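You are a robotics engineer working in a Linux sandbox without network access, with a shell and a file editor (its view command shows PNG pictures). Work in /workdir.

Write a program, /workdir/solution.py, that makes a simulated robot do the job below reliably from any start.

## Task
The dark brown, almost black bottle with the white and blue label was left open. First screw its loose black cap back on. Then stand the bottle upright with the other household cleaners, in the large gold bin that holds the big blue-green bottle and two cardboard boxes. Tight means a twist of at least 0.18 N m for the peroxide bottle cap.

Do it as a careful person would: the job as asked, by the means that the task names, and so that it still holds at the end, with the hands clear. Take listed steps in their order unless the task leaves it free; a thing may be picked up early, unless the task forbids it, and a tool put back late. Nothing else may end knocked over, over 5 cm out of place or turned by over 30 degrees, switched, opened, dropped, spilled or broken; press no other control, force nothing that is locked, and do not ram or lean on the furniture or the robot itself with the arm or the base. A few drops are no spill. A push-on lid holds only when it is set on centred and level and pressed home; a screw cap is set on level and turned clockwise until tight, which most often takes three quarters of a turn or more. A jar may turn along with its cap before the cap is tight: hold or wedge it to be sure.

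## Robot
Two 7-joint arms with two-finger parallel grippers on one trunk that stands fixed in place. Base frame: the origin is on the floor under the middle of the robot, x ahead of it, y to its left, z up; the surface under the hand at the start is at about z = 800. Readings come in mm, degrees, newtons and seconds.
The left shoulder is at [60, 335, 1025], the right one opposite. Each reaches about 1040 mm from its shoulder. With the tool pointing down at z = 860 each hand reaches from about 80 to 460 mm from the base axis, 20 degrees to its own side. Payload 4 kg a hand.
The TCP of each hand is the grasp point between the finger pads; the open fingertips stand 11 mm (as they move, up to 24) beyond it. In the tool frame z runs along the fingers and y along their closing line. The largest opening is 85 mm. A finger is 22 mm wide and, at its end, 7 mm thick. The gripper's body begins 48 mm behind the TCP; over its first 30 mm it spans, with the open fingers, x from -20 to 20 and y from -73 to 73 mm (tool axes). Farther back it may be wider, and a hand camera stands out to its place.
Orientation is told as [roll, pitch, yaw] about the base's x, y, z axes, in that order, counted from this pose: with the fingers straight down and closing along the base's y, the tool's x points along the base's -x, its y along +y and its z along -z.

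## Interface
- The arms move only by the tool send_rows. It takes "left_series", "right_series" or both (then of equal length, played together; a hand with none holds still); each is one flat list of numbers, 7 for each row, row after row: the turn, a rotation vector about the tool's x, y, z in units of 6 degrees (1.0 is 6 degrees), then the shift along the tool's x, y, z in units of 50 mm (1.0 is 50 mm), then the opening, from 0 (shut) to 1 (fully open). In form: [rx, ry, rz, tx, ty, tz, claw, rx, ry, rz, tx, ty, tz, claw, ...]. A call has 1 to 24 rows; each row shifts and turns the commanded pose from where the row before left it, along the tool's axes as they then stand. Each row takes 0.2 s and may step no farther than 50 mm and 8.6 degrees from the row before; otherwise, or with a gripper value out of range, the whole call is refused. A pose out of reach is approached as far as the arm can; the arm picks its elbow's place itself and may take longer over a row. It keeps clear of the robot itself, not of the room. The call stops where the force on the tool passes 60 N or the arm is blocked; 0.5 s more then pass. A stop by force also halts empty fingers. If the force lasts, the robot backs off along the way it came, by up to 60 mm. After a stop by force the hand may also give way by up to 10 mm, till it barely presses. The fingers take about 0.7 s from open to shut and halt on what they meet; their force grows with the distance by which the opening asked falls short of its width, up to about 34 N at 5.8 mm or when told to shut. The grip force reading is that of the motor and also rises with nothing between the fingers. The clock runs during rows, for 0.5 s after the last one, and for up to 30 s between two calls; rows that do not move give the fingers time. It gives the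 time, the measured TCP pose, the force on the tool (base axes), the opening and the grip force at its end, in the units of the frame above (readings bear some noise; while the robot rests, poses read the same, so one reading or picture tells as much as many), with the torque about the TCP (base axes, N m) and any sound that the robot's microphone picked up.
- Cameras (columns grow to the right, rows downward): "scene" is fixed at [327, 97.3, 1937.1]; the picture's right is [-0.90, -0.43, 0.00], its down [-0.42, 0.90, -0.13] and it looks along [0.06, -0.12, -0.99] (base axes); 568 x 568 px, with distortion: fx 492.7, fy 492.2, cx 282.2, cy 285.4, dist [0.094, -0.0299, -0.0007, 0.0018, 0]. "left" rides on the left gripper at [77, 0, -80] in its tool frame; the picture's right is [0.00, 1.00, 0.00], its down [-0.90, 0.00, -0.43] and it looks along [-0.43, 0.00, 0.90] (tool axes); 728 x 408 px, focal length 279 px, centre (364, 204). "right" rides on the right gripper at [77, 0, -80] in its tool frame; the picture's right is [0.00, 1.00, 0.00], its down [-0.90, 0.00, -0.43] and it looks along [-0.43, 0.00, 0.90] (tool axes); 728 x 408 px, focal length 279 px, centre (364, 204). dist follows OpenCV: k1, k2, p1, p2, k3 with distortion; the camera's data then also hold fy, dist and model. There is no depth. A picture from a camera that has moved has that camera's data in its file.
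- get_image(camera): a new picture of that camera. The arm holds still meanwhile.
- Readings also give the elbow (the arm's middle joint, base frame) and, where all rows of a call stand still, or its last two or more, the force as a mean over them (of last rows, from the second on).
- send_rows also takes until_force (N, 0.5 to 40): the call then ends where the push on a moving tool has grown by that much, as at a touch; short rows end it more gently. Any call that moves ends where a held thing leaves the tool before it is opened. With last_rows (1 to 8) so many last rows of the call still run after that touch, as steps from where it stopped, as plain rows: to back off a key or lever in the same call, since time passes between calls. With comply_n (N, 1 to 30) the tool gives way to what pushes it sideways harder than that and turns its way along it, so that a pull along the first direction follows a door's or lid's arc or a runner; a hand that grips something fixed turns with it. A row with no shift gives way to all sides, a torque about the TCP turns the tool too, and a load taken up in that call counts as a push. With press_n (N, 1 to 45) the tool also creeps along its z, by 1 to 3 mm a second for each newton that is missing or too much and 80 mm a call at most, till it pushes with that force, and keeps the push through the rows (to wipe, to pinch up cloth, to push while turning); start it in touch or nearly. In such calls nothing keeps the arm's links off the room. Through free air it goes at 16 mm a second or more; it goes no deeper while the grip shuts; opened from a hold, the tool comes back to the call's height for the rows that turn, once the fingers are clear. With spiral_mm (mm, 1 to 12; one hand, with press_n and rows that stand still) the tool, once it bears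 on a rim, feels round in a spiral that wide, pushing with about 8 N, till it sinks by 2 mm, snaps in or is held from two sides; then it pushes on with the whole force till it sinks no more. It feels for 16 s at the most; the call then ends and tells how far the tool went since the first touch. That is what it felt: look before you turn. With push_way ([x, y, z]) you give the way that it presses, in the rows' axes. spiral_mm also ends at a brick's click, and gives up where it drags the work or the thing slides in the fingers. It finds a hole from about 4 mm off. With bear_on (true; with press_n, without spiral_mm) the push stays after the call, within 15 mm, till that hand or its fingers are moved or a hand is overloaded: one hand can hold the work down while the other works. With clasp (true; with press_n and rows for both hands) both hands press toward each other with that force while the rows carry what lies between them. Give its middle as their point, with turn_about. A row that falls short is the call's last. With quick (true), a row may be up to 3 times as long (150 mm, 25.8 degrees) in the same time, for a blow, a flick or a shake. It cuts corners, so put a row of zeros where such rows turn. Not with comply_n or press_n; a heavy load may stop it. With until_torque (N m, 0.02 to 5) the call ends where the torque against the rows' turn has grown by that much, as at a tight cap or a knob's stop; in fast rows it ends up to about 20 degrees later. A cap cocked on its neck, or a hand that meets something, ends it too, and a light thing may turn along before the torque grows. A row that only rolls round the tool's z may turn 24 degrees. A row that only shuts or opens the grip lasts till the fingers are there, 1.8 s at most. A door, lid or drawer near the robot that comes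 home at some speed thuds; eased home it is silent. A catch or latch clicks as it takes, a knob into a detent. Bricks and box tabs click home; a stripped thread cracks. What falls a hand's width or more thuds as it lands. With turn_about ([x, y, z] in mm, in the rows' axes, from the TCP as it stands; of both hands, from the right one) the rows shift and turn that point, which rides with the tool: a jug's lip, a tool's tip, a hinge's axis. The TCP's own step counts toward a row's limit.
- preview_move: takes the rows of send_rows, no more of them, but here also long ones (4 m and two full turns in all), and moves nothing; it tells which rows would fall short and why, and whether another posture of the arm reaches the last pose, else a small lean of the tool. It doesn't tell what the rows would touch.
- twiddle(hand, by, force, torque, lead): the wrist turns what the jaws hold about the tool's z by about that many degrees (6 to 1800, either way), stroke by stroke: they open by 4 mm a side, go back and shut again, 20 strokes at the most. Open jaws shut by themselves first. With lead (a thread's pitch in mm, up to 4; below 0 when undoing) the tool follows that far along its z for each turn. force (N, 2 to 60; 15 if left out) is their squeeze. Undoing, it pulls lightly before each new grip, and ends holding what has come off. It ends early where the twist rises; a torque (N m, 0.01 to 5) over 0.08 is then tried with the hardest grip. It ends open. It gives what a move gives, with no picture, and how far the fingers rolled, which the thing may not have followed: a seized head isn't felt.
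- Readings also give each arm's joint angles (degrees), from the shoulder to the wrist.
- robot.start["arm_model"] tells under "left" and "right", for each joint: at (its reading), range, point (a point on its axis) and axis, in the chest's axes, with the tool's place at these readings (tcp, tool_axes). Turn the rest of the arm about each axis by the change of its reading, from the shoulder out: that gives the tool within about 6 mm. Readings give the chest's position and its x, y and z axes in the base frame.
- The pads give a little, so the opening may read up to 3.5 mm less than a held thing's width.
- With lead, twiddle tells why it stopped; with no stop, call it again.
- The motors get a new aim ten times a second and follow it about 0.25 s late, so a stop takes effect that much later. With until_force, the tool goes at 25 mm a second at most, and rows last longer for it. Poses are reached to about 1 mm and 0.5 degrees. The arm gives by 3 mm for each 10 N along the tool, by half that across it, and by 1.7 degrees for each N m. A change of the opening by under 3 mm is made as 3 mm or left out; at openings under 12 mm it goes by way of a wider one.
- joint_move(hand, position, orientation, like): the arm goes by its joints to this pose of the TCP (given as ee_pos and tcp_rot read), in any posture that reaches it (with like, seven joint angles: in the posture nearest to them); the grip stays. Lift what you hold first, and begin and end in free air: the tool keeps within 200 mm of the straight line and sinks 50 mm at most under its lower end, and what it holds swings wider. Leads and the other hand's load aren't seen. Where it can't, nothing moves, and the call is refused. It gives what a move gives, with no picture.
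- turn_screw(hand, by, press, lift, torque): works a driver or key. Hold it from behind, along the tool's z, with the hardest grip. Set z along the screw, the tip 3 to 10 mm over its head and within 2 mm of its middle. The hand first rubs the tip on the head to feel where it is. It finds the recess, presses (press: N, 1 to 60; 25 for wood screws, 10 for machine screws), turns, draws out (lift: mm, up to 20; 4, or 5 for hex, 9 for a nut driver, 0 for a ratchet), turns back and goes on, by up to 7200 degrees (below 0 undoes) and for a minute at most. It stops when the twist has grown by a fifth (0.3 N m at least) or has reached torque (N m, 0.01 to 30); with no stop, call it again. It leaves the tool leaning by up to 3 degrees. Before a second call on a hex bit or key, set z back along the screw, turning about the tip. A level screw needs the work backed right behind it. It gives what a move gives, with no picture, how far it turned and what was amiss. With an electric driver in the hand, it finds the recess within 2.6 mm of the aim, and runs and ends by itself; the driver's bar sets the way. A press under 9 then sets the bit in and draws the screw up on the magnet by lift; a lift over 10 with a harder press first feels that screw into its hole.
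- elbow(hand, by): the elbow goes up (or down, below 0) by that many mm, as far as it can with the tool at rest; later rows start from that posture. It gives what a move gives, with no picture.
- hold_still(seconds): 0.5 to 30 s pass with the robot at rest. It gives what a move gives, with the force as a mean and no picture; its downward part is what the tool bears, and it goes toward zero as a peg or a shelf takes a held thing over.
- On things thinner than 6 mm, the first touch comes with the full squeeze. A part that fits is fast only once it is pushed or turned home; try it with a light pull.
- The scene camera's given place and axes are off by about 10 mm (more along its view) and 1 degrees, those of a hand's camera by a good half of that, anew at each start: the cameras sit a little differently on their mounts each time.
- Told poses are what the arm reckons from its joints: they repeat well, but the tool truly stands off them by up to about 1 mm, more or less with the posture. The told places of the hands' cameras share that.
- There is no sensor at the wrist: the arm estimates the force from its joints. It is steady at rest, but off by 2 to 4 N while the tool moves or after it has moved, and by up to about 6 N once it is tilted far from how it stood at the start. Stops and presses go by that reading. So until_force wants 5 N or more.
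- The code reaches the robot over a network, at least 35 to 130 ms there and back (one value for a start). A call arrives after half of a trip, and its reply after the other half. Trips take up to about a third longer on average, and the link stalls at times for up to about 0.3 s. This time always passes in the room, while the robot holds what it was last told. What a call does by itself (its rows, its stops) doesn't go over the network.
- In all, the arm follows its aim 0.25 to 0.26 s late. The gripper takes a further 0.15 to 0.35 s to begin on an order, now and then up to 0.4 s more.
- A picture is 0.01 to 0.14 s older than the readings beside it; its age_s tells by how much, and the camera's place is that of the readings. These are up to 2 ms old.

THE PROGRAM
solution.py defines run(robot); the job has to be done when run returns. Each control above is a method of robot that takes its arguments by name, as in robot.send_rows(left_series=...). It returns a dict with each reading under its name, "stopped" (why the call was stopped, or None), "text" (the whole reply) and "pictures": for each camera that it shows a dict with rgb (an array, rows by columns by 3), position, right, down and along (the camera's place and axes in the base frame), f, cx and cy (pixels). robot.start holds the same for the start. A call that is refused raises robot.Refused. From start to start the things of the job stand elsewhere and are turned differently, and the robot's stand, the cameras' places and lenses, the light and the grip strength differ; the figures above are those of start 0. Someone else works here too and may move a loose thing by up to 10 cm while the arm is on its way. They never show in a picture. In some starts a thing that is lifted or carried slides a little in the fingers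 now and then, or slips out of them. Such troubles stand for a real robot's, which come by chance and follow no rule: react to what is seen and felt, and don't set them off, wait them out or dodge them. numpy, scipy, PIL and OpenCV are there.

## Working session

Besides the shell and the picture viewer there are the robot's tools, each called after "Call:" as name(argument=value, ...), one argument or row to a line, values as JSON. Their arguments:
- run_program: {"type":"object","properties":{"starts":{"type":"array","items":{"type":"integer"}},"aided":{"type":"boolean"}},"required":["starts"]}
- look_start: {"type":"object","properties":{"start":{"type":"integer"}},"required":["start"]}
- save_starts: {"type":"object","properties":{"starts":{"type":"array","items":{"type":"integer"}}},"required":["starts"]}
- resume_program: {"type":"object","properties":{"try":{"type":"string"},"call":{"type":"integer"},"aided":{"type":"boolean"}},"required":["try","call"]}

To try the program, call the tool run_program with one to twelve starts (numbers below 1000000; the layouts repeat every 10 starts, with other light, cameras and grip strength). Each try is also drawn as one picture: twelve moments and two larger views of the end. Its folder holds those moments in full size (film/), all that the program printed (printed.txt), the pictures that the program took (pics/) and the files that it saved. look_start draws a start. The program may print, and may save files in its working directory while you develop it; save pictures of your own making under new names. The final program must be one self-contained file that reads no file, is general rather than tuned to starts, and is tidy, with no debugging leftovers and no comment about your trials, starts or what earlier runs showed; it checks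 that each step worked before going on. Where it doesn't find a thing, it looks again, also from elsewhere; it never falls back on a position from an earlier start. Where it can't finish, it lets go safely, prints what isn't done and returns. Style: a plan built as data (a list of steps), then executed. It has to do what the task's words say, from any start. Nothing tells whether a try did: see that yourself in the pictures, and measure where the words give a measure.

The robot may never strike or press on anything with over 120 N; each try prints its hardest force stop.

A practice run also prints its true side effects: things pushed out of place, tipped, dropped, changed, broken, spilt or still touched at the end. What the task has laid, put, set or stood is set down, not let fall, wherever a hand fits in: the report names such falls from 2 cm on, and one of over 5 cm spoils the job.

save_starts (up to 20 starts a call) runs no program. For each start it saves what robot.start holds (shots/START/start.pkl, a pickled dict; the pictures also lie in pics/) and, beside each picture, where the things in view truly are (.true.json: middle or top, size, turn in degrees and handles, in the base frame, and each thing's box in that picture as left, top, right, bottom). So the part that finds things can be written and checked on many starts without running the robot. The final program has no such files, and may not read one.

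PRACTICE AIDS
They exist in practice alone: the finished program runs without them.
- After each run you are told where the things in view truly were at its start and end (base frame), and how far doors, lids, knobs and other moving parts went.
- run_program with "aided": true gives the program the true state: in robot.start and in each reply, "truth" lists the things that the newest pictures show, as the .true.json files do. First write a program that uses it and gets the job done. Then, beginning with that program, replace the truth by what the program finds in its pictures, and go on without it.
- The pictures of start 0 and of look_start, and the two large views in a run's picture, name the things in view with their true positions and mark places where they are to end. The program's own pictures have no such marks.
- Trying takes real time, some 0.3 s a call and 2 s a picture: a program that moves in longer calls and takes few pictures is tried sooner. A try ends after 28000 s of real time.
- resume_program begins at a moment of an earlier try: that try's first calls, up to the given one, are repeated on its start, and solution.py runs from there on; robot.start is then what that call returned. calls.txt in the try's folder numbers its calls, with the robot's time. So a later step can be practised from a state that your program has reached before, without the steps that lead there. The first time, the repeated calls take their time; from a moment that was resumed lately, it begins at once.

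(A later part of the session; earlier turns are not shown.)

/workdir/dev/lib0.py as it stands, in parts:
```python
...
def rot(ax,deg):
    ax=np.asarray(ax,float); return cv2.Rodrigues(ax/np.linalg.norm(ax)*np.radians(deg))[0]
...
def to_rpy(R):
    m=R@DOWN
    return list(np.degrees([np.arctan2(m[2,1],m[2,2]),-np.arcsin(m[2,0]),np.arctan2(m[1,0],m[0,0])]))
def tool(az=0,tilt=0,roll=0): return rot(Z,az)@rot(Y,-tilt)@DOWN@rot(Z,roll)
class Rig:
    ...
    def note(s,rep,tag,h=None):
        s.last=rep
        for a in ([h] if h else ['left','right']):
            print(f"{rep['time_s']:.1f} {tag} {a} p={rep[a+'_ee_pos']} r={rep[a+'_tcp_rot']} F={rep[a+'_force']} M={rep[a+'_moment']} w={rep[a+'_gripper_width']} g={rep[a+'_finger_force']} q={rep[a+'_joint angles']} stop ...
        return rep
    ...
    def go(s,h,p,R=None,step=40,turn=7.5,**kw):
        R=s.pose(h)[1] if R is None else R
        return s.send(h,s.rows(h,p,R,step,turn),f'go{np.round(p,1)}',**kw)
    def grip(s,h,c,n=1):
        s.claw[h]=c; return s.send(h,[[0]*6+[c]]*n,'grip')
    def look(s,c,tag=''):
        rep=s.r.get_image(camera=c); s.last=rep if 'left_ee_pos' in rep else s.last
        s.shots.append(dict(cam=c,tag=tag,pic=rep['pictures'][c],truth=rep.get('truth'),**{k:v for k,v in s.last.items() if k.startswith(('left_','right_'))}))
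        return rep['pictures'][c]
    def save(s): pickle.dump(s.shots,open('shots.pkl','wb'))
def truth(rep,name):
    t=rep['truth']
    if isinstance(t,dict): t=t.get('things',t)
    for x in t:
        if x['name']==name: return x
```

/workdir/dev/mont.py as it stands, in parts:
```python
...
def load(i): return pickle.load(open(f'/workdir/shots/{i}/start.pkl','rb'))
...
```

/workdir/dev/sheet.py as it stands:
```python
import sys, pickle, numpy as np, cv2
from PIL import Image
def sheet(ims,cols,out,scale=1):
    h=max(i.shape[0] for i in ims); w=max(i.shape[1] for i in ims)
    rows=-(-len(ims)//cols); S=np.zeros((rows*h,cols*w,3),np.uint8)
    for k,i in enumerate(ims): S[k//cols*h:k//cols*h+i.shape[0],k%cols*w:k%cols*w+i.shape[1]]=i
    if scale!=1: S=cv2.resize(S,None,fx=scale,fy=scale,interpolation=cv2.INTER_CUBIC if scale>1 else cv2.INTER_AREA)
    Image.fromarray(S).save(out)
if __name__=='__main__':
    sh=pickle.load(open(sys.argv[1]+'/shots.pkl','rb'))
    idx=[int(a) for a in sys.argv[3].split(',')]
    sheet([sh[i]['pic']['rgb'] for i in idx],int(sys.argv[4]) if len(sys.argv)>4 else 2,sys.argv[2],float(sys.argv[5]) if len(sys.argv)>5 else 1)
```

View /workdir/dev/a.png

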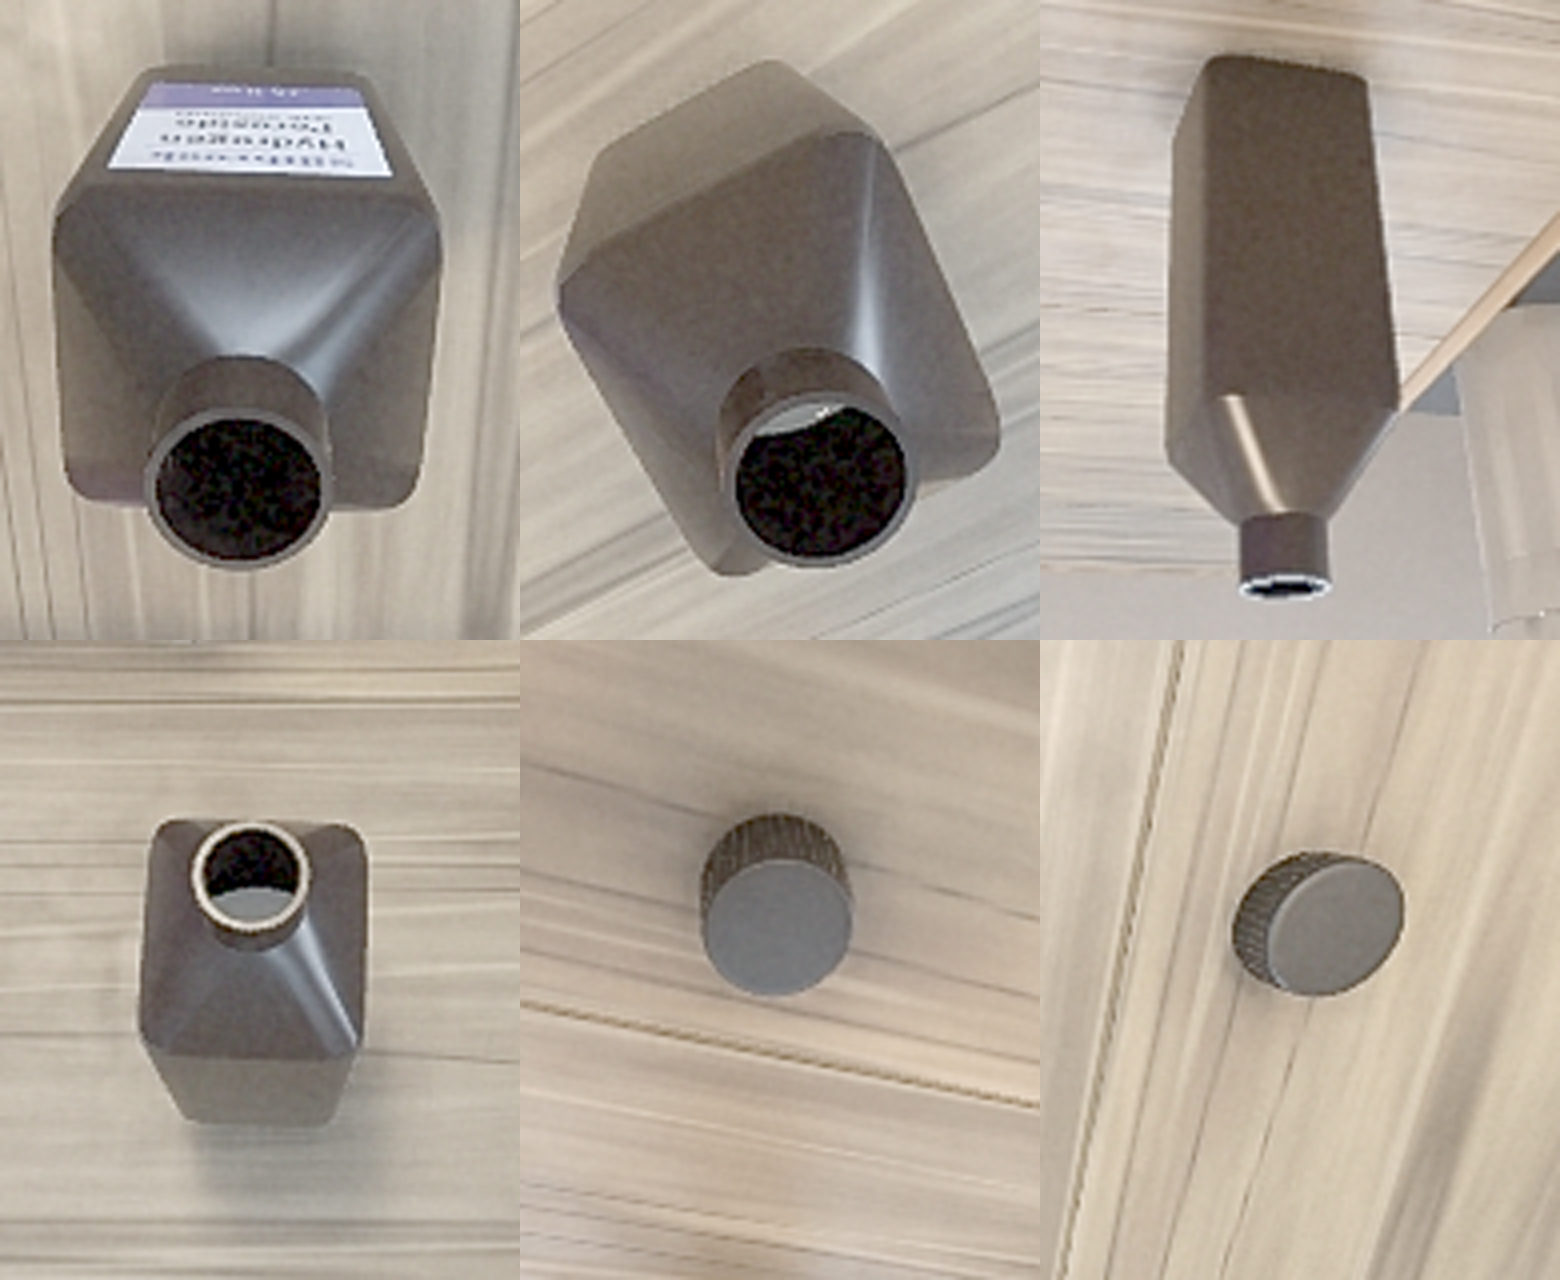

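```bash
cd /workdir/dev && cat > geo.py <<'EOF'
import pickle, numpy as np, cv2, time
from scipy.optimize import least_squares
from scipy.ndimage import map_coordinates
from lib0 import *
from sheet import sheet
sh=pickle.load(open('../runs/002_start0/shots.pkl','rb'))
def cam(pic,d):
    A=np.array([pic['right'],pic['down'],pic['along']]).T
    U,_,V=np.linalg.svd(A); A=U@V
    return np.array(pic['position'])+A@d[:3], A@cv2.Rodrigues(np.radians(d[3:6]))[0]
def proj(pic,P,d):
    c,A=cam(pic,d); q=(np.asarray(P)-c)@A
    return q[...,:2]/q[...,2:]*pic['f']*(1+d[6]/100)+[pic['cx']+d[7],pic['cy']+d[8]]
def ring(a,b,r,z,n=10):
    t=np.linspace(0,np.pi/2,n); out=[]
    for k in range(4):
        u=t+k*np.pi/2; out.append(np.c_[np.sign(np.cos(u[n//2]))*(a-r)+r*np.cos(u),np.sign(np.sin(u[n//2]))*(b-r)+r*np.sin(u),np.full(n,z)])
    return np.vstack(out)
def parts(x):
    bx,by,yaw,cx,cy,a,b,r,h1,h2,rn,H,rc,hc,z0=x
    R=rot(Z,yaw); o=np.array([bx,by,z0])
    body=np.vstack([ring(a,b,r,0),ring(a,b,r,h1),ring(rn,rn,rn,h2)])@R.T+o
    neck=np.vstack([ring(rn,rn,rn,h2),ring(rn,rn,rn,H)])@R.T+o
    cap=np.vstack([ring(rc,rc,rc,0),ring(rc,rc,rc,hc)])+[cx,cy,z0]
    return [body,neck,cap]
def samples(pic,ps,d):
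    uv=[proj(pic,p,d) for p in ps]; hulls=[cv2.convexHull(u.astype(np.float32),returnPoints=False).ravel() for u in uv]; out=[]
    for k,(u,h) in enumerate(zip(uv,hulls)):
        c=u[h].mean(0)
        for i,j in zip(h,np.roll(h,-1)):
            e=u[j]-u[i];L=np.linalg.norm(e)
            if L<0.3: continue
            n=np.array([e[1],-e[0]])/L; n*=np.sign(n@(u[i]-c)); m=max(1,int(L/2))
            for t in (np.arange(m)+.5)/m:
                p=u[i]+t*e
                if any(cv2.pointPolygonTest(uv[o][hulls[o]].astype(np.float32),tuple(p),True)>-1.5 for o in range(len(ps)) if o!=k): continue
                if 8<p[0]<720 and 8<p[1]<400: out.append((k,i,j,t,*n))
    return np.array(out)
def pts(ps,s):
    off=np.cumsum([0]+[len(p) for p in ps])[s[:,0].astype(int)]; A=np.vstack(ps)
    return A[off+s[:,1].astype(int)]*(1-s[:,3:4])+A[off+s[:,2].astype(int)]*s[:,3:4]
def linepts(pic,ps,s,d):
    off=np.cumsum([0]+[len(p) for p in ps])[s[:,0].astype(int)]; A=proj(pic,np.vstack(ps),d)
    return A[off+s[:,1].astype(int)]*(1-s[:,3:4])+A[off+s[:,2].astype(int)]*s[:,3:4]
def fit(idx,prior):
    pics=[sh[i]['pic'] for i in idx]; G=[cv2.GaussianBlur(cv2.cvtColor(p['rgb'],cv2.COLOR_RGB2GRAY).astype(np.float32),(0,0),0.7) for p in pics]
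    z0=np.array([300,55,-92,330,-120,32,28,8,112,143,13,160,16,17,800,0,0,0,0,0,0,0,0,0.]); z=z0.copy()
    for L in (10,8,6,4,3,2,2):
        obs=[]
        for p,g in zip(pics,G):
            ps=parts(z[:15]); s=samples(p,ps,z[15:]); u=linepts(p,ps,s,z[15:]); n=s[:,4:]
            t=np.arange(-L-1,L+1.01,0.25); q=u[:,None]+t[None,:,None]*n[:,None]
            v=map_coordinates(g,[q[...,1],q[...,0]],order=1); gr=(v[:,4:]-v[:,:-4]); k=gr[:,1:-1].argmax(1)+1; r=np.arange(len(k))
            a,b,c=gr[r,k-1],gr[r,k],gr[r,k+1]; dk=np.clip((a-c)/(2*(a-2*b+c)-1e-6),-.5,.5)
            ok=b>8; obs.append((s[ok],(u+n*(t[k+2]+dk*.25)[:,None])[ok]))
        def res(z): 
            ps=parts(z[:15]); return [((linepts(p,ps,s,z[15:])-e)*s[:,4:]).sum(1) for p,(s,e) in zip(pics,obs)]
        z=least_squares(lambda z:np.r_[np.concatenate(res(z)),(z-z0)/prior*.5],z,loss='cauchy',f_scale=L/5,x_scale=prior).x
    print(z,[float(np.median(abs(e)).round(2)) for e in res(z)])
    return z
if __name__=='__main__':
    idx=[0,1,2,3,4,5,12,14]
    for tail in ([1e-3]*3,[1e-3,1,1],[2,2,2]):
        z=fit(idx,np.array([20,20,20,20,20,3,3,5,10,10,3,.3,1,.3,2,5,5,5,.6,.6,.6]+tail))
EOF
python3 geo.py
```

```text
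[ 301.12   55.93  -92.24  331.15 -118.29   31.2    28.25    7.75  115.57  143.02   12.4   158.12   16.11   14.75  801.94    4.71    0.17    2.8    -0.36    0.24    0.28    0.     -0.     -0.  ] [0.27, 0.24, 0.24, 0.22, 0.23, 0.3, 0.23, 0.24]
[ 301.1    55.93  -92.26  331.08 -118.39   31.23   28.27    7.78  115.57  143.05   12.41  158.14   16.13   14.73  801.93    4.63    0.13    2.66   -0.3     0.18    0.29    0.     -0.4    -0.34] [0.27, 0.22, 0.22, 0.25, 0.23, 0.34, 0.22, 0.24]
[ 301.09   55.93  -92.27  331.09 -118.31   31.25   28.3     7.86  115.76  143.2    12.48  158.39   16.14   14.66  801.84    4.61    0.28    1.41   -0.43    0.22    0.29    0.44   -0.19    0.49] [0.26, 0.21, 0.21, 0.22, 0.22, 0.32, 0.24, 0.22]
```

```bash
cd /workdir/dev && cat > t.py <<'EOF'
from geo import *
d=np.array([4.71,0.17,2.8,-0.36,0.24,0.28,0,0,0])
def ortho(pic,z,x0=620,x1=1080,y0=-140,y1=260):
    xs=np.arange(x1,x0,-1.);ys=np.arange(y1,y0,-1.)
    P=np.stack([*np.meshgrid(xs,ys,indexing='ij'),np.full((len(xs),len(ys)),z)],-1)
    u=proj(pic,P,d).astype(np.float32); im=cv2.remap(pic['rgb'],u[...,0],u[...,1],cv2.INTER_LINEAR)
    return im
ims=[]
for z in (803,960,975,990,1005,1020,1050,1080):
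    im=np.mean([ortho(sh[i]['pic'],z) for i in (7,8,9)],0).astype(np.uint8)
    im=(255*(im/255.)**.7).astype(np.uint8)
    for x in range(650,1080,50): cv2.putText(im,str(x),(0,1080-x+4),0,.35,(255,255,0)); cv2.line(im,(28,1080-x),(36,1080-x),(255,255,0))
    for y in range(-100,260,50): cv2.putText(im,str(y),(260-y-10,445),0,.35,(255,255,0)); cv2.line(im,(260-y,450),(260-y,460),(255,255,0))
    cv2.putText(im,f'z={z}',(150,20),0,.6,(0,255,0),2)
    ims.append(im)
sheet(ims,4,'a.png',1.15)
EOF
python3 t.py
```

```text
(no output)
```

View /workdir/dev/a.png

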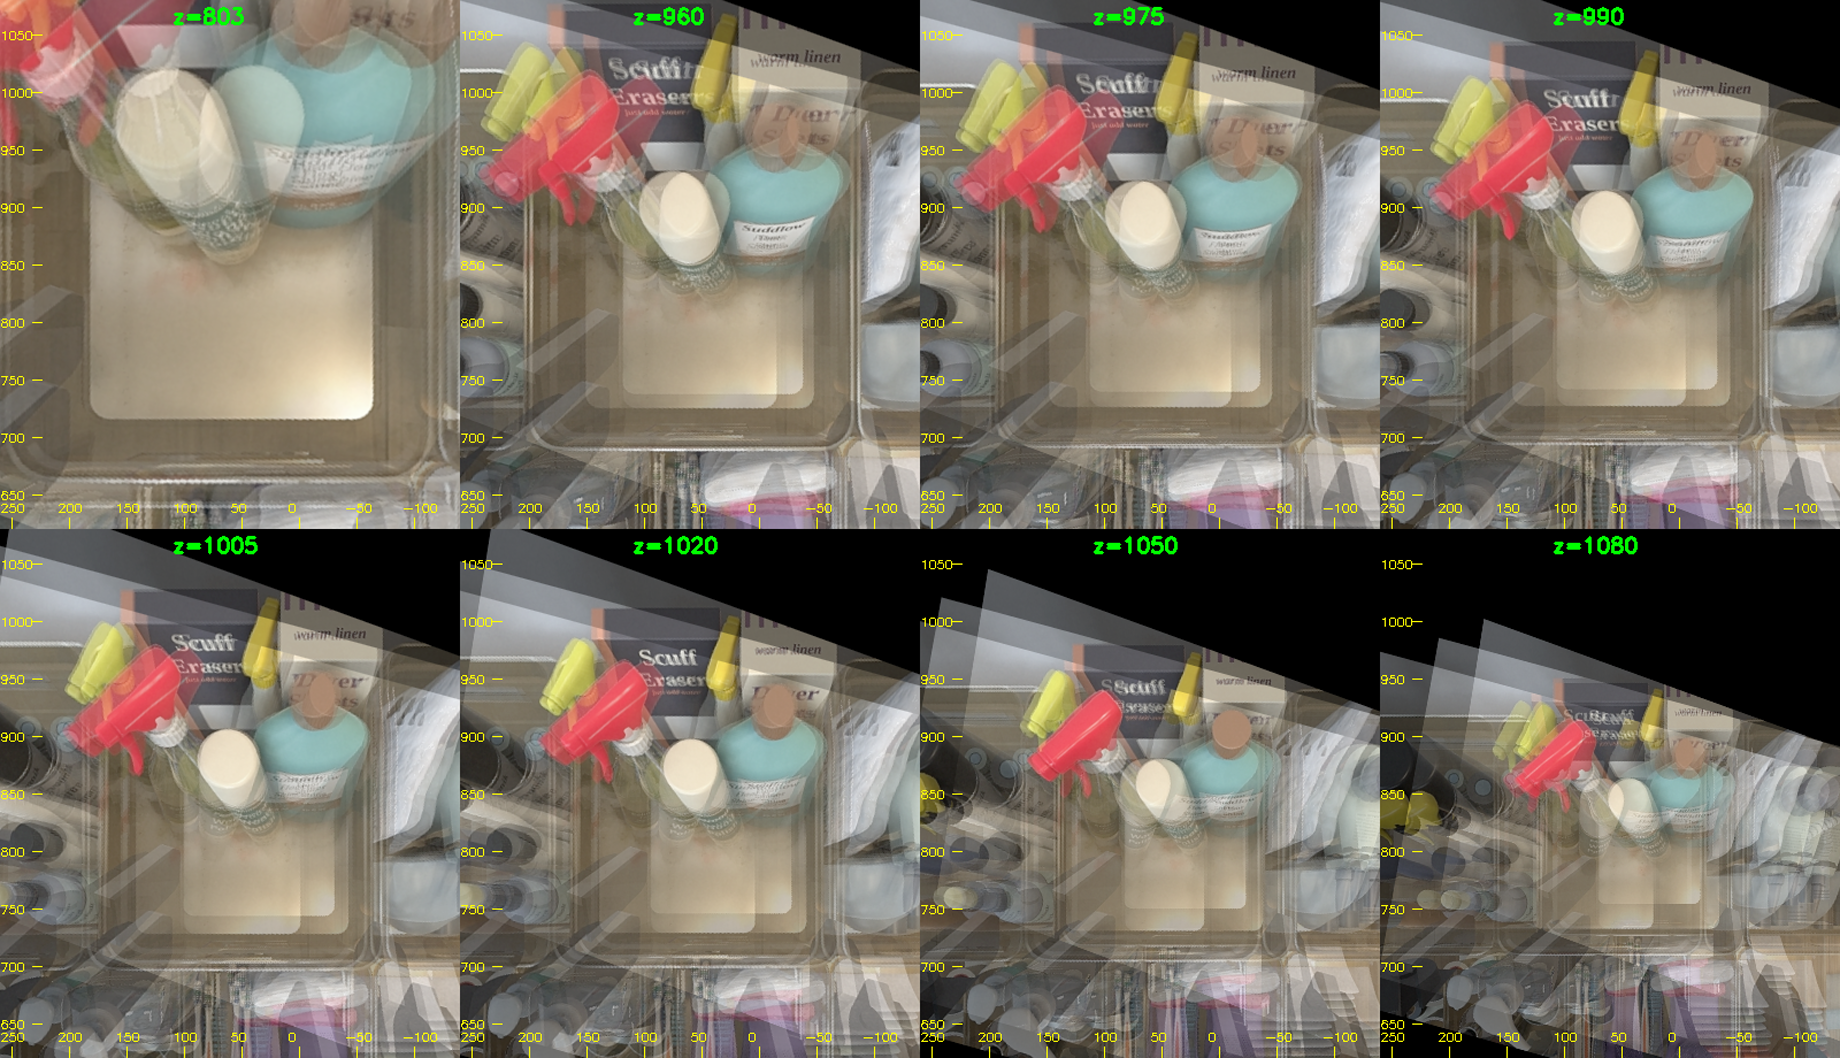

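```bash
cd /workdir/dev && cat > e2.py <<'EOF'
def run(robot):
    g=Rig(robot)
    B=truth(robot.start,'peroxide bottle'); b=np.array(B['centre']); y0=truth(robot.start,'household cleaner bin')['top'][1]
    def tr(tag):
        g.look('left',tag); t=g.shots[-1]['truth']
        print('   TRUTH',tag,[(x['name'],x['centre'],x['yaw'],x['tilt']) for x in t if 'perox' in x['name']])
        return {x['name']:x for x in t}
    try:
        RH=tool(120,60); S=np.array([290.,90,850])
        rep=g.note(robot.joint_move(hand='right',position=[340,-300,1150],orientation=to_rpy(tool(120,0)),like=[30,0,0,85,0,95,-90]),'jm','right')
        g.go('right',[340,-250,1050],RH)
        g.go('left',[b[0],b[1],1050],tool(90)); t=tr('over'); B=t['peroxide bottle']; b=np.array(B['centre'])
        dy=(120-B['yaw']+45)%90-45
        g.claw['left']=0.6
        g.go('left',[b[0],b[1],969],tool(90)); g.look('right','left hand')
        g.grip('left',0); g.go('left',[b[0],b[1],977]); tr('lifted')
        g.go('left',[*S[:2],977],tool(90+dy),step=15,turn=5); tr('moved')
        g.go('left',[*S[:2],960],until_force=6); tr('down')
        g.grip('left',0.6); g.go('left',[*S[:2],1050]); t=tr('free')
        c=np.array([330,-120.])
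        g.go('right',[340,-330,1080])
        g.go('left',[*c,1050],tool(90)); g.go('left',[*c,900]); t=tr('cap'); c=np.array(t['peroxide bottle cap']['centre'])[:2]
        g.go('left',[*c,826],step=20); g.grip('left',0); tr('cap gripped')
        g.go('left',[*c,1050]); tr('cap lifted'); g.look('right','cap in hand')
        g.go('left',[*S[:2],1030],tool(120)); g.look('right','cap in hand')
        g.go('right',S-RH[:,2]*120+[0,0,100]); g.go('right',S-RH[:,2]*80+[0,0,-30]); g.look('right','pre'); g.go('right',S-RH[:,2]*8,step=20); g.grip('right',0); t=tr('held'); g.look('scene')
        b=np.array(t['peroxide bottle']['centre'])
        g.go('left',[*b[:2],995]); tr('above')
        rep=g.go('left',[*b[:2],965],until_force=6,step=3); print(rep['text']); tr('seated')
        rep=g.note(robot.twiddle(hand='left',by=720,force=20,torque=0.3,lead=3),'twiddle'); print(rep['text']); tr('twiddled')
        g.look('scene')
    finally:
        g.save()
EOF
cat lib0.py e2.py > ../solution.py
```

```text
(no output)
```

Call:
run_program(
  starts=[0],
  aided=true,
)

```text
start 0: the program ran to its end; ended at 98 s after 42 calls; force stops 1, the hardest at 60 N; side effects: peroxide is still touched; picture: runs/003_start0/film.png
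truly, at the start (base frame, mm): peroxide bottle middle [300.0, 55.0, 880.0], turned -92.0 degrees; household cleaner bin top [855.0, 58.0, 803.0], turned -90.0 degrees; pine hand soap bottle pump middle [494.0, 248.0, 973.0], slid to -0.0 (shut 0.0, open 13.0); small sanitizer bottle pump middle [485.0, 164.0, 959.0], slid to -0.0 (shut 0.0, open 13.0); pumpkin hand wash bottle pump middle [566.0, 243.0, 977.0], slid to -0.0 (shut 0.0, open 13.0); large sanitizer bottle pump middle [642.0, 165.0, 1054.0], slid to -0.0 (shut 0.0, open 13.0); sanitizer spray bottle trigger middle [508.0, 208.0, 916.0], turned to -0.0 degrees (shut 0.0, open 20.0); foaming soap bottle pump middle [638.0, 252.0, 956.0], slid to -0.0 (shut 0.0, open 13.0); small sanitizer bottle middle [489.0, 158.0, 869.0], turned -90.0 degrees; sanitizer spray bottle middle [521.0, 200.0, 875.0], turned -90.0 degrees; pine hand soap bottle middle [499.0, 246.0, 876.0], turned -80.0 degrees; red checked tin middle [607.0, 159.0, 895.0], turned -91.0 degrees; pumpkin hand wash bottle middle [567.0, 248.0, 878.0], turned -80.0 degrees; toothbrush middle [563.0, 88.0, 867.0], turned 0.0 degrees; toothbrush middle [557.0, 74.0, 866.0], turned 0.0 degrees; large sanitizer bottle middle [649.0, 171.0, 917.0], turned -90.0 degrees
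truly, at the end (base frame, mm): peroxide bottle middle [288.0, 97.0, 880.0], turned -63.0 degrees; household cleaner bin top [855.0, 58.0, 803.0], turned -90.0 degrees; peroxide bottle cap middle [288.0, 97.0, 955.0], turned 151.0 degrees; small sanitizer bottle middle [489.0, 158.0, 869.0], turned -90.0 degrees; small sanitizer bottle pump middle [485.0, 164.0, 959.0], slid to -0.0 (shut 0.0, open 13.0); pine hand soap bottle pump middle [494.0, 248.0, 973.0], slid to -0.0 (shut 0.0, open 13.0); sanitizer spray bottle middle [521.0, 200.0, 875.0], turned -90.0 degrees; pine hand soap bottle middle [499.0, 246.0, 876.0], turned -80.0 degrees; toothbrush middle [557.0, 74.0, 866.0], turned 0.0 degrees; scrubbing glove middle [546.0, -10.0, 829.0]; toothbrush middle [563.0, 88.0, 867.0], turned 0.0 degrees; dish wand handle middle [572.0, 53.0, 870.0], turned 0.0 degrees; scrubbing glove middle [548.0, -18.0, 845.0]; scrub brush middle [572.0, 71.0, 831.0], turned -90.0 degrees; scrubber basket middle [572.0, 12.0, 859.0], turned -90.0 degrees; hand balm tin middle [582.0, 159.0, 831.0], turned -90.0 degrees
truly, parts that move: pine hand soap bottle pump slides from 0 (shut) to 13 (open) mm: -0 at the start, -0 to -0 on the way, -0 at the end; small sanitizer bottle pump slides from 0 (shut) to 13 (open) mm: -0 at the start, -0 to -0 on the way, -0 at the end; pumpkin hand wash bottle pump slides from 0 (shut) to 13 (open) mm: -0 at the start, -0 to -0 on the way, -0 at the end; large sanitizer bottle pump slides from 0 (shut) to 13 (open) mm: -0 at the start, -0 to -0 on the way, -0 at the end; sanitizer spray bottle trigger turns from 0 (shut) to 20 (open) degrees: -0 at the start, -0 to -0 on the way, -0 at the end; foaming soap bottle pump slides from 0 (shut)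 to 13 (open) mm: -0 at the start, -0 to -0 on the way, -0 at the end
4.6]
left_tcp_rot: [-0.1, -0.1, 120.0]
left_force: [0.2, -1.1, 0.3]
left_moment: [0.27, 0.05, -0.38]
left_gripper_width: 31.7
left_finger_force: 34.4
left_joint angles: [28.6, 8.6, -19.3, 112.0, 3.4, 60.1, 10.6]
left_elbow: [116.1, 306.0, 1441.1]
right_ee_pos: [293.7, 84.8, 854.1]
right_tcp_rot: [0.0, -60.4, 120.0]
right_force: [-1.0, -1.0, -2.3]
right_moment: [0.16, -0.12, -0.26]
right_gripper_width: 58.3
right_finger_force: 32.8
right_joint angles: [26.9, 48.1, 1.1, 113.9, -76.8, 64.0, -20.0]
right_elbow: [342.0, -193.1, 1305.9]
left joints allow a turn about the tool's z of: [170.0, -190.0]
chest position: [0.1, -0.1, 1024.9]
chest axes: [[1.0, 0.0, 0.0], [0.0, 1.0, 0.0], [0.0, 0.0, 1.0]]
stops so far: 1, the hardest at 60 N
stopped in row 10 (left hand): the force on the tool changed by as much as was asked; the commanded pose now lies on the row's line, as far along as the tool got
   TRUTH seated [('peroxide bottle', [288.0, 96.0, 880.0], -64.0, 0), ('peroxide bottle cap', [289.0, 96.0, 968.0], -60.0, 0)]
97.7 twiddle left p=[287.9, 96.6, 970.2] r=[0.3, -0.3, 30.2] F=[0.1, -0.8, -0.5] M=[0.16, 0.07, -0.21] w=46.8 g=0.0 q=[16.9, 10.3, -33.2, 112.2, 6.9, 59.6, 96.5] stop=the twist at the wrist rose to the torque asked for pics=[]
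97.7 twiddle right p=[293.9, 84.8, 854.3] r=[-0.2, -60.5, 120.2] F=[0.5, 0.2, -1.7] M=[0.17, 0.23, -0.19] w=57.2 g=29.6 q=[26.8, 48.1, 1.1, 114.0, -76.9, 64.0, -19.8] stop=the twist at the wrist rose to the torque asked for pics=[]
time_s: 97.7
left_ee_pos: [287.9, 96.6, 970.2]
left_tcp_rot: [0.3, -0.3, 30.2]
left_force: [0.1, -0.8, -0.5]
left_mean force: [-0.04, -0.78, -0.51]
left_moment: [0.16, 0.07, -0.21]
left_gripper_width: 46.8
left_finger_force: 0.0
left_joint angles: [16.9, 10.3, -33.2, 112.2, 6.9, 59.6, 96.5]
left_elbow: [130.2, 315.0, 1439.1]
right_ee_pos: [293.9, 84.8, 854.3]
right_tcp_rot: [-0.2, -60.5, 120.2]
right_force: [0.5, 0.2, -1.7]
right_mean force: [0.41, -0.09, -1.76]
right_moment: [0.17, 0.23, -0.19]
right_gripper_width: 57.2
right_finger_force: 29.6
right_joint angles: [26.8, 48.1, 1.1, 114.0, -76.9, 64.0, -19.8]
right_elbow: [342.0, -194.0, 1306.0]
chest position: [0.1, -0.1, 1024.9]
chest axes: [[1.0, 0.0, 0.0], [0.0, 1.0, 0.0], [0.0, 0.0, 1.0]]
stops so far: 1, the hardest at 60 N
fingers rolled: 472.0
strokes: 5
stopped: the twist at the wrist rose to the torque asked for
   TRUTH twiddled [('peroxide bottle', [288.0, 97.0, 880.0], -63.0, 0), ('peroxide bottle cap', [288.0, 97.0, 955.0], 151.0, 0)]
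```

```bash
cd /workdir && grep -E "^[0-9]|TRUTH" runs/003_start0/printed.txt | cut -c1-260 | sed 's/ pics=\[\]//'; cd dev; python3 - <<'EOF'
import pickle
sh=pickle.load(open('../runs/003_start0/shots.pkl','rb'))
print([(i,s['cam'],s['tag']) for i,s in enumerate(sh)])
EOF
```

```text
11.6 jm right p=[339.7, -299.9, 1150.0] r=[-0.1, -0.2, 120.2] F=[-1.0, 0.5, 0.7] M=[-0.05, -0.27, 0.18] w=85.1 g=0.1 q=[18.8, -4.9, 11.7, 92.0, 0.8, 92.8, -66.9] stop=None
13.8 go[ 340 -250 1050] right p=[340.3, -251.2, 1050.1] r=[-0.1, -60.0, 119.8] F=[-0.9, -0.9, -1.9] M=[0.01, -0.13, -0.14] w=85.1 g=0.0 q=[-5.1, 28.1, 22.3, 101.3, -37.8, 108.3, -22.8] stop=None
17.0 go[ 300.   55. 1050.] left p=[300.2, 54.9, 1048.8] r=[-0.1, -0.3, 89.8] F=[0.3, -0.3, 0.2] M=[0.11, 0.14, -0.16] w=85.1 g=0.0 q=[29.2, 9.9, -23.4, 96.0, 4.3, 75.1, 36.7] stop=None
   TRUTH over [('peroxide bottle', [300.0, 55.0, 880.0], -92.0, 0), ('peroxide bottle cap', [330.0, -120.0, 808.0], -90.0, 0)]
18.6 go[300.  55. 969.] left p=[299.7, 55.7, 969.6] r=[0.3, 0.0, 90.3] F=[0.1, -1.7, 0.7] M=[0.38, 0.13, -0.17] w=51.1 g=0.1 q=[29.7, 14.3, -23.1, 106.4, 6.1, 60.7, 34.6] stop=None
20.7 grip left p=[299.8, 55.7, 969.8] r=[0.3, 0.0, 90.3] F=[0.5, -1.6, 0.6] M=[0.36, 0.14, -0.17] w=24.8 g=33.3 q=[29.7, 14.3, -23.1, 106.4, 6.1, 60.7, 34.6] stop=None
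21.5 go[300.  55. 977.] left p=[299.5, 54.4, 976.2] r=[0.3, 0.0, 90.3] F=[0.4, -1.0, -2.5] M=[0.24, 0.0, -0.36] w=24.8 g=34.0 q=[29.7, 13.9, -23.2, 105.5, 5.9, 61.9, 34.7] stop=None
   TRUTH lifted [('peroxide bottle', [300.0, 54.0, 886.0], -92.0, 0), ('peroxide bottle cap', [330.0, -120.0, 808.0], -90.0, 0)]
23.6 go[290.  90. 977.] left p=[289.9, 89.9, 977.6] r=[-0.3, 0.4, 121.8] F=[0.3, 0.3, -2.0] M=[0.14, -0.08, -0.47] w=24.8 g=34.0 q=[30.2, 8.5, -18.2, 111.3, 3.3, 60.1, 8.4] stop=None
   TRUTH moved [('peroxide bottle', [291.0, 89.0, 888.0], -61.0, 1), ('peroxide bottle cap', [330.0, -120.0, 808.0], -90.0, 0)]
25.0 go[290.  90. 960.] left p=[290.9, 89.5, 970.0] r=[-0.2, 0.4, 121.7] F=[0.3, -1.3, -2.5] M=[0.31, -0.06, -0.2] w=24.8 g=33.7 q=[30.2, 9.3, -18.2, 112.0, 3.6, 58.8, 8.3] stop=stopped in row 1 (left hand): the force on the tool changed by as much as was aske
   TRUTH down [('peroxide bottle', [292.0, 89.0, 880.0], -61.0, 0), ('peroxide bottle cap', [330.0, -120.0, 808.0], -90.0, 0)]
26.3 grip left p=[290.9, 89.6, 970.2] r=[-0.2, 0.4, 121.7] F=[0.2, -1.0, 0.0] M=[0.28, -0.07, -0.21] w=51.7 g=0.1 q=[30.2, 9.3, -18.2, 112.0, 3.6, 58.8, 8.3] stop=None
27.3 go[ 290.   90. 1050.] left p=[289.8, 90.4, 1050.2] r=[-0.3, 0.6, 121.6] F=[0.4, -0.1, -1.7] M=[0.02, 0.08, -0.05] w=51.7 g=0.0 q=[29.1, 4.3, -18.3, 101.6, 1.6, 73.7, 10.6] stop=None
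   TRUTH free [('peroxide bottle', [293.0, 90.0, 880.0], -61.0, 0), ('peroxide bottle cap', [330.0, -120.0, 808.0], -90.0, 0)]
28.6 go[ 340 -330 1080] right p=[340.3, -329.9, 1080.1] r=[-0.1, -59.8, 119.6] F=[-1.6, -0.1, -4.0] M=[0.32, 0.11, -0.22] w=85.1 g=0.0 q=[-15.5, 29.3, 21.3, 92.3, -31.5, 117.4, -19.8] stop=None
30.6 go[ 330. -120. 1050.] left p=[330.3, -120.2, 1049.4] r=[0.2, -0.1, 90.2] F=[-1.2, 0.0, 0.3] M=[-0.08, -0.02, -0.1] w=51.7 g=0.1 q=[45.6, 32.8, -25.4, 64.0, 13.3, 86.1, 21.4] stop=None
32.0 go[ 330. -120.  900.] left p=[330.3, -120.0, 900.0] r=[0.2, -0.2, 90.3] F=[0.2, -0.2, 0.6] M=[-0.07, 0.05, -0.1] w=51.7 g=0.1 q=[45.2, 39.1, -23.5, 81.7, 16.3, 62.8, 18.1] stop=None
   TRUTH cap [('peroxide bottle', [293.0, 90.0, 880.0], -61.0, 0), ('peroxide bottle cap', [330.0, -120.0, 808.0], -90.0, 0)]
33.5 go[ 330. -120.  826.] left p=[330.4, -119.6, 825.5] r=[0.2, -0.2, 90.3] F=[0.6, 0.9, 0.2] M=[-0.02, 0.12, -0.08] w=51.7 g=0.0 q=[46.3, 44.7, -21.5, 86.5, 18.8, 52.6, 16.1] stop=None
34.9 grip left p=[330.1, -119.6, 825.8] r=[0.2, -0.1, 90.3] F=[-0.3, 0.5, 0.3] M=[0.06, -0.03, -0.11] w=31.7 g=33.7 q=[46.3, 44.7, -21.5, 86.6, 18.8, 52.5, 16.0] stop=None
   TRUTH cap gripped [('peroxide bottle', [293.0, 90.0, 880.0], -61.0, 0), ('peroxide bottle cap', [330.0, -120.0, 809.0], -90.0, 0)]
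37.0 go[ 330. -120. 1050.] left p=[330.4, -120.3, 1050.6] r=[0.2, -0.1, 90.3] F=[0.0, 0.0, -0.7] M=[0.03, -0.09, -0.07] w=31.7 g=34.3 q=[45.8, 32.8, -25.1, 63.8, 13.1, 86.3, 21.5] stop=None
   TRUTH cap lifted [('peroxide bottle', [293.0, 90.0, 880.0], -61.0, 0), ('peroxide bottle cap', [330.0, -121.0, 1033.0], -90.0, 0)]
39.0 go[ 290.   90. 1030.] left p=[290.3, 90.8, 1029.2] r=[-0.1, 0.0, 120.1] F=[-0.9, -0.4, 0.3] M=[0.24, -0.22, -0.14] w=31.7 g=34.0 q=[28.4, 5.7, -19.3, 104.2, 2.1, 70.4, 11.7] stop=None
42.3 go[ 342.    0. 1010.] right p=[341.8, -0.0, 1010.4] r=[0.0, -59.9, 119.7] F=[-0.3, -0.6, -1.9] M=[0.09, -0.11, -0.19] w=85.1 g=0.1 q=[18.5, 29.4, 7.6, 106.7, -59.6, 82.2, -40.9] stop=None
43.7 go[324.6  30.  860. ] right p=[329.6, 21.7, 903.3] r=[0.0, -59.8, 120.0] F=[-1.1, 0.3, -1.6] M=[0.01, 0.0, -0.1] w=85.1 g=0.0 q=[20.7, 41.6, 6.2, 111.8, -66.2, 72.5, -26.3] stop=stopped in row 4 (right hand): the force on the tool passed its limit at 60 N
45.4 go[293.5  84.  854. ] right p=[293.8, 84.5, 853.9] r=[0.3, -60.0, 119.9] F=[-1.3, -0.9, -1.8] M=[0.14, -0.24, -0.25] w=85.1 g=0.0 q=[27.2, 47.9, 1.3, 113.8, -76.5, 63.8, -20.6] stop=None
48.1 grip right p=[293.6, 84.8, 854.3] r=[0.0, -60.1, 120.0] F=[-0.5, -1.6, -2.5] M=[0.17, -0.1, -0.24] w=58.3 g=32.9 q=[27.1, 47.8, 1.2, 113.9, -76.7, 63.7, -20.3] stop=None
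   TRUTH held [('peroxide bottle', [288.0, 96.0, 880.0], -64.0, 0), ('peroxide bottle cap', [290.0, 90.0, 1020.0], -60.0, 0)]
49.2 go[288.  96. 995.] left p=[287.4, 96.4, 995.2] r=[-0.2, -0.1, 120.0] F=[-0.5, 1.4, 1.3] M=[0.08, 0.05, -0.21] w=31.7 g=34.0 q=[28.4, 6.9, -19.3, 109.6, 2.7, 64.0, 11.3] stop=None
   TRUTH above [('peroxide bottle', [288.0, 96.0, 880.0], -64.0, 0), ('peroxide bottle cap', [288.0, 97.0, 989.0], -60.0, 0)]
51.9 go[288.  96. 965.] left p=[288.8, 95.8, 974.6] r=[-0.1, -0.1, 120.0] F=[0.2, -1.1, 0.3] M=[0.27, 0.05, -0.38] w=31.7 g=34.4 q=[28.6, 8.6, -19.3, 112.0, 3.4, 60.1, 10.6] stop=stopped in row 10 (left hand): the force on the tool changed by as much as was as
   TRUTH seated [('peroxide bottle', [288.0, 96.0, 880.0], -64.0, 0), ('peroxide bottle cap', [289.0, 96.0, 968.0], -60.0, 0)]
97.7 twiddle left p=[287.9, 96.6, 970.2] r=[0.3, -0.3, 30.2] F=[0.1, -0.8, -0.5] M=[0.16, 0.07, -0.21] w=46.8 g=0.0 q=[16.9, 10.3, -33.2, 112.2, 6.9, 59.6, 96.5] stop=the twist at the wrist rose to the torque asked for
97.7 twiddle right p=[293.9, 84.8, 854.3] r=[-0.2, -60.5, 120.2] F=[0.5, 0.2, -1.7] M=[0.17, 0.23, -0.19] w=57.2 g=29.6 q=[26.8, 48.1, 1.1, 114.0, -76.9, 64.0, -19.8] stop=the twist at the wrist rose to the torque asked for
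   TRUTH twiddled [('peroxide bottle', [288.0, 97.0, 880.0], -63.0, 0), ('peroxide bottle cap', [288.0, 97.0, 955.0], 151.0, 0)]
[(0, 'left', 'over'), (1, 'right', 'left hand'), (2, 'left', 'lifted'), (3, 'left', 'moved'), (4, 'left', 'down'), (5, 'left', 'free'), (6, 'left', 'cap'), (7, 'left', 'cap gripped'), (8, 'left', 'cap lifted'), (9, 'right', 'cap in hand'), (10, 'right', 'cap in hand'), (11, 'right', 'pre'), (12, 'left', 'held'), (13, 'scene', ''), (14, 'left', 'above'), (15, 'left', 'seated'), (16, 'left', 'twiddled'), (17, 'scene', '')]
```

View /workdir/runs/003_start0/film.png

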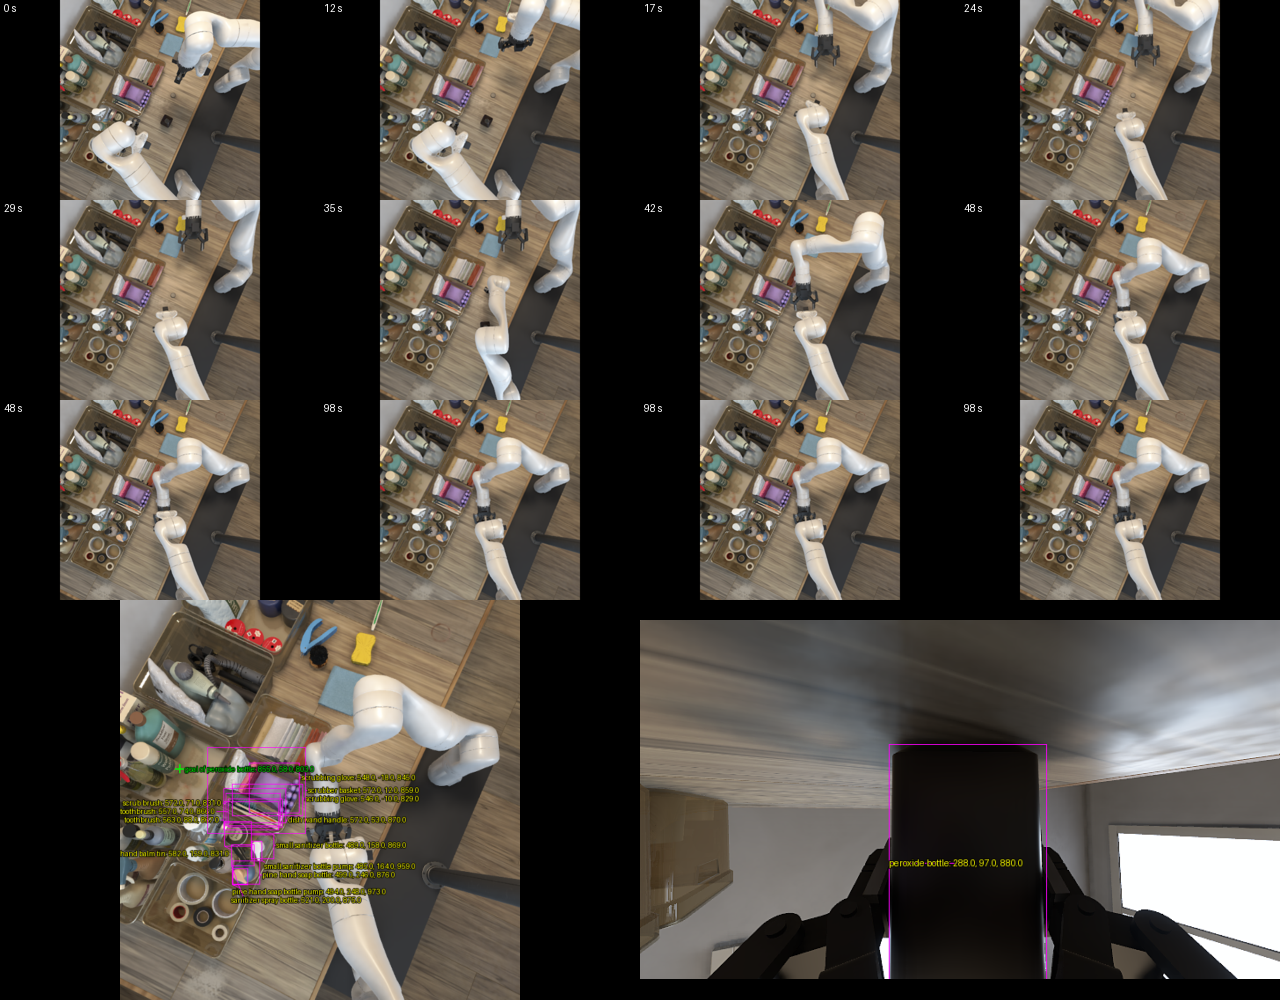

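```bash
cd /workdir/dev && python3 sheet.py ../runs/003_start0 a.png 1,10,11,12,7,8,14,16 2; python3 - <<'EOF'
import pickle,cv2
from sheet import *
sh=pickle.load(open('../runs/003_start0/shots.pkl','rb'))
sheet([(255*(sh[13]['pic']['rgb'][180:480,130:430]/255.)**.7).astype(np.uint8)],1,'b.png',3)
EOF
```

```text
(no output)
```

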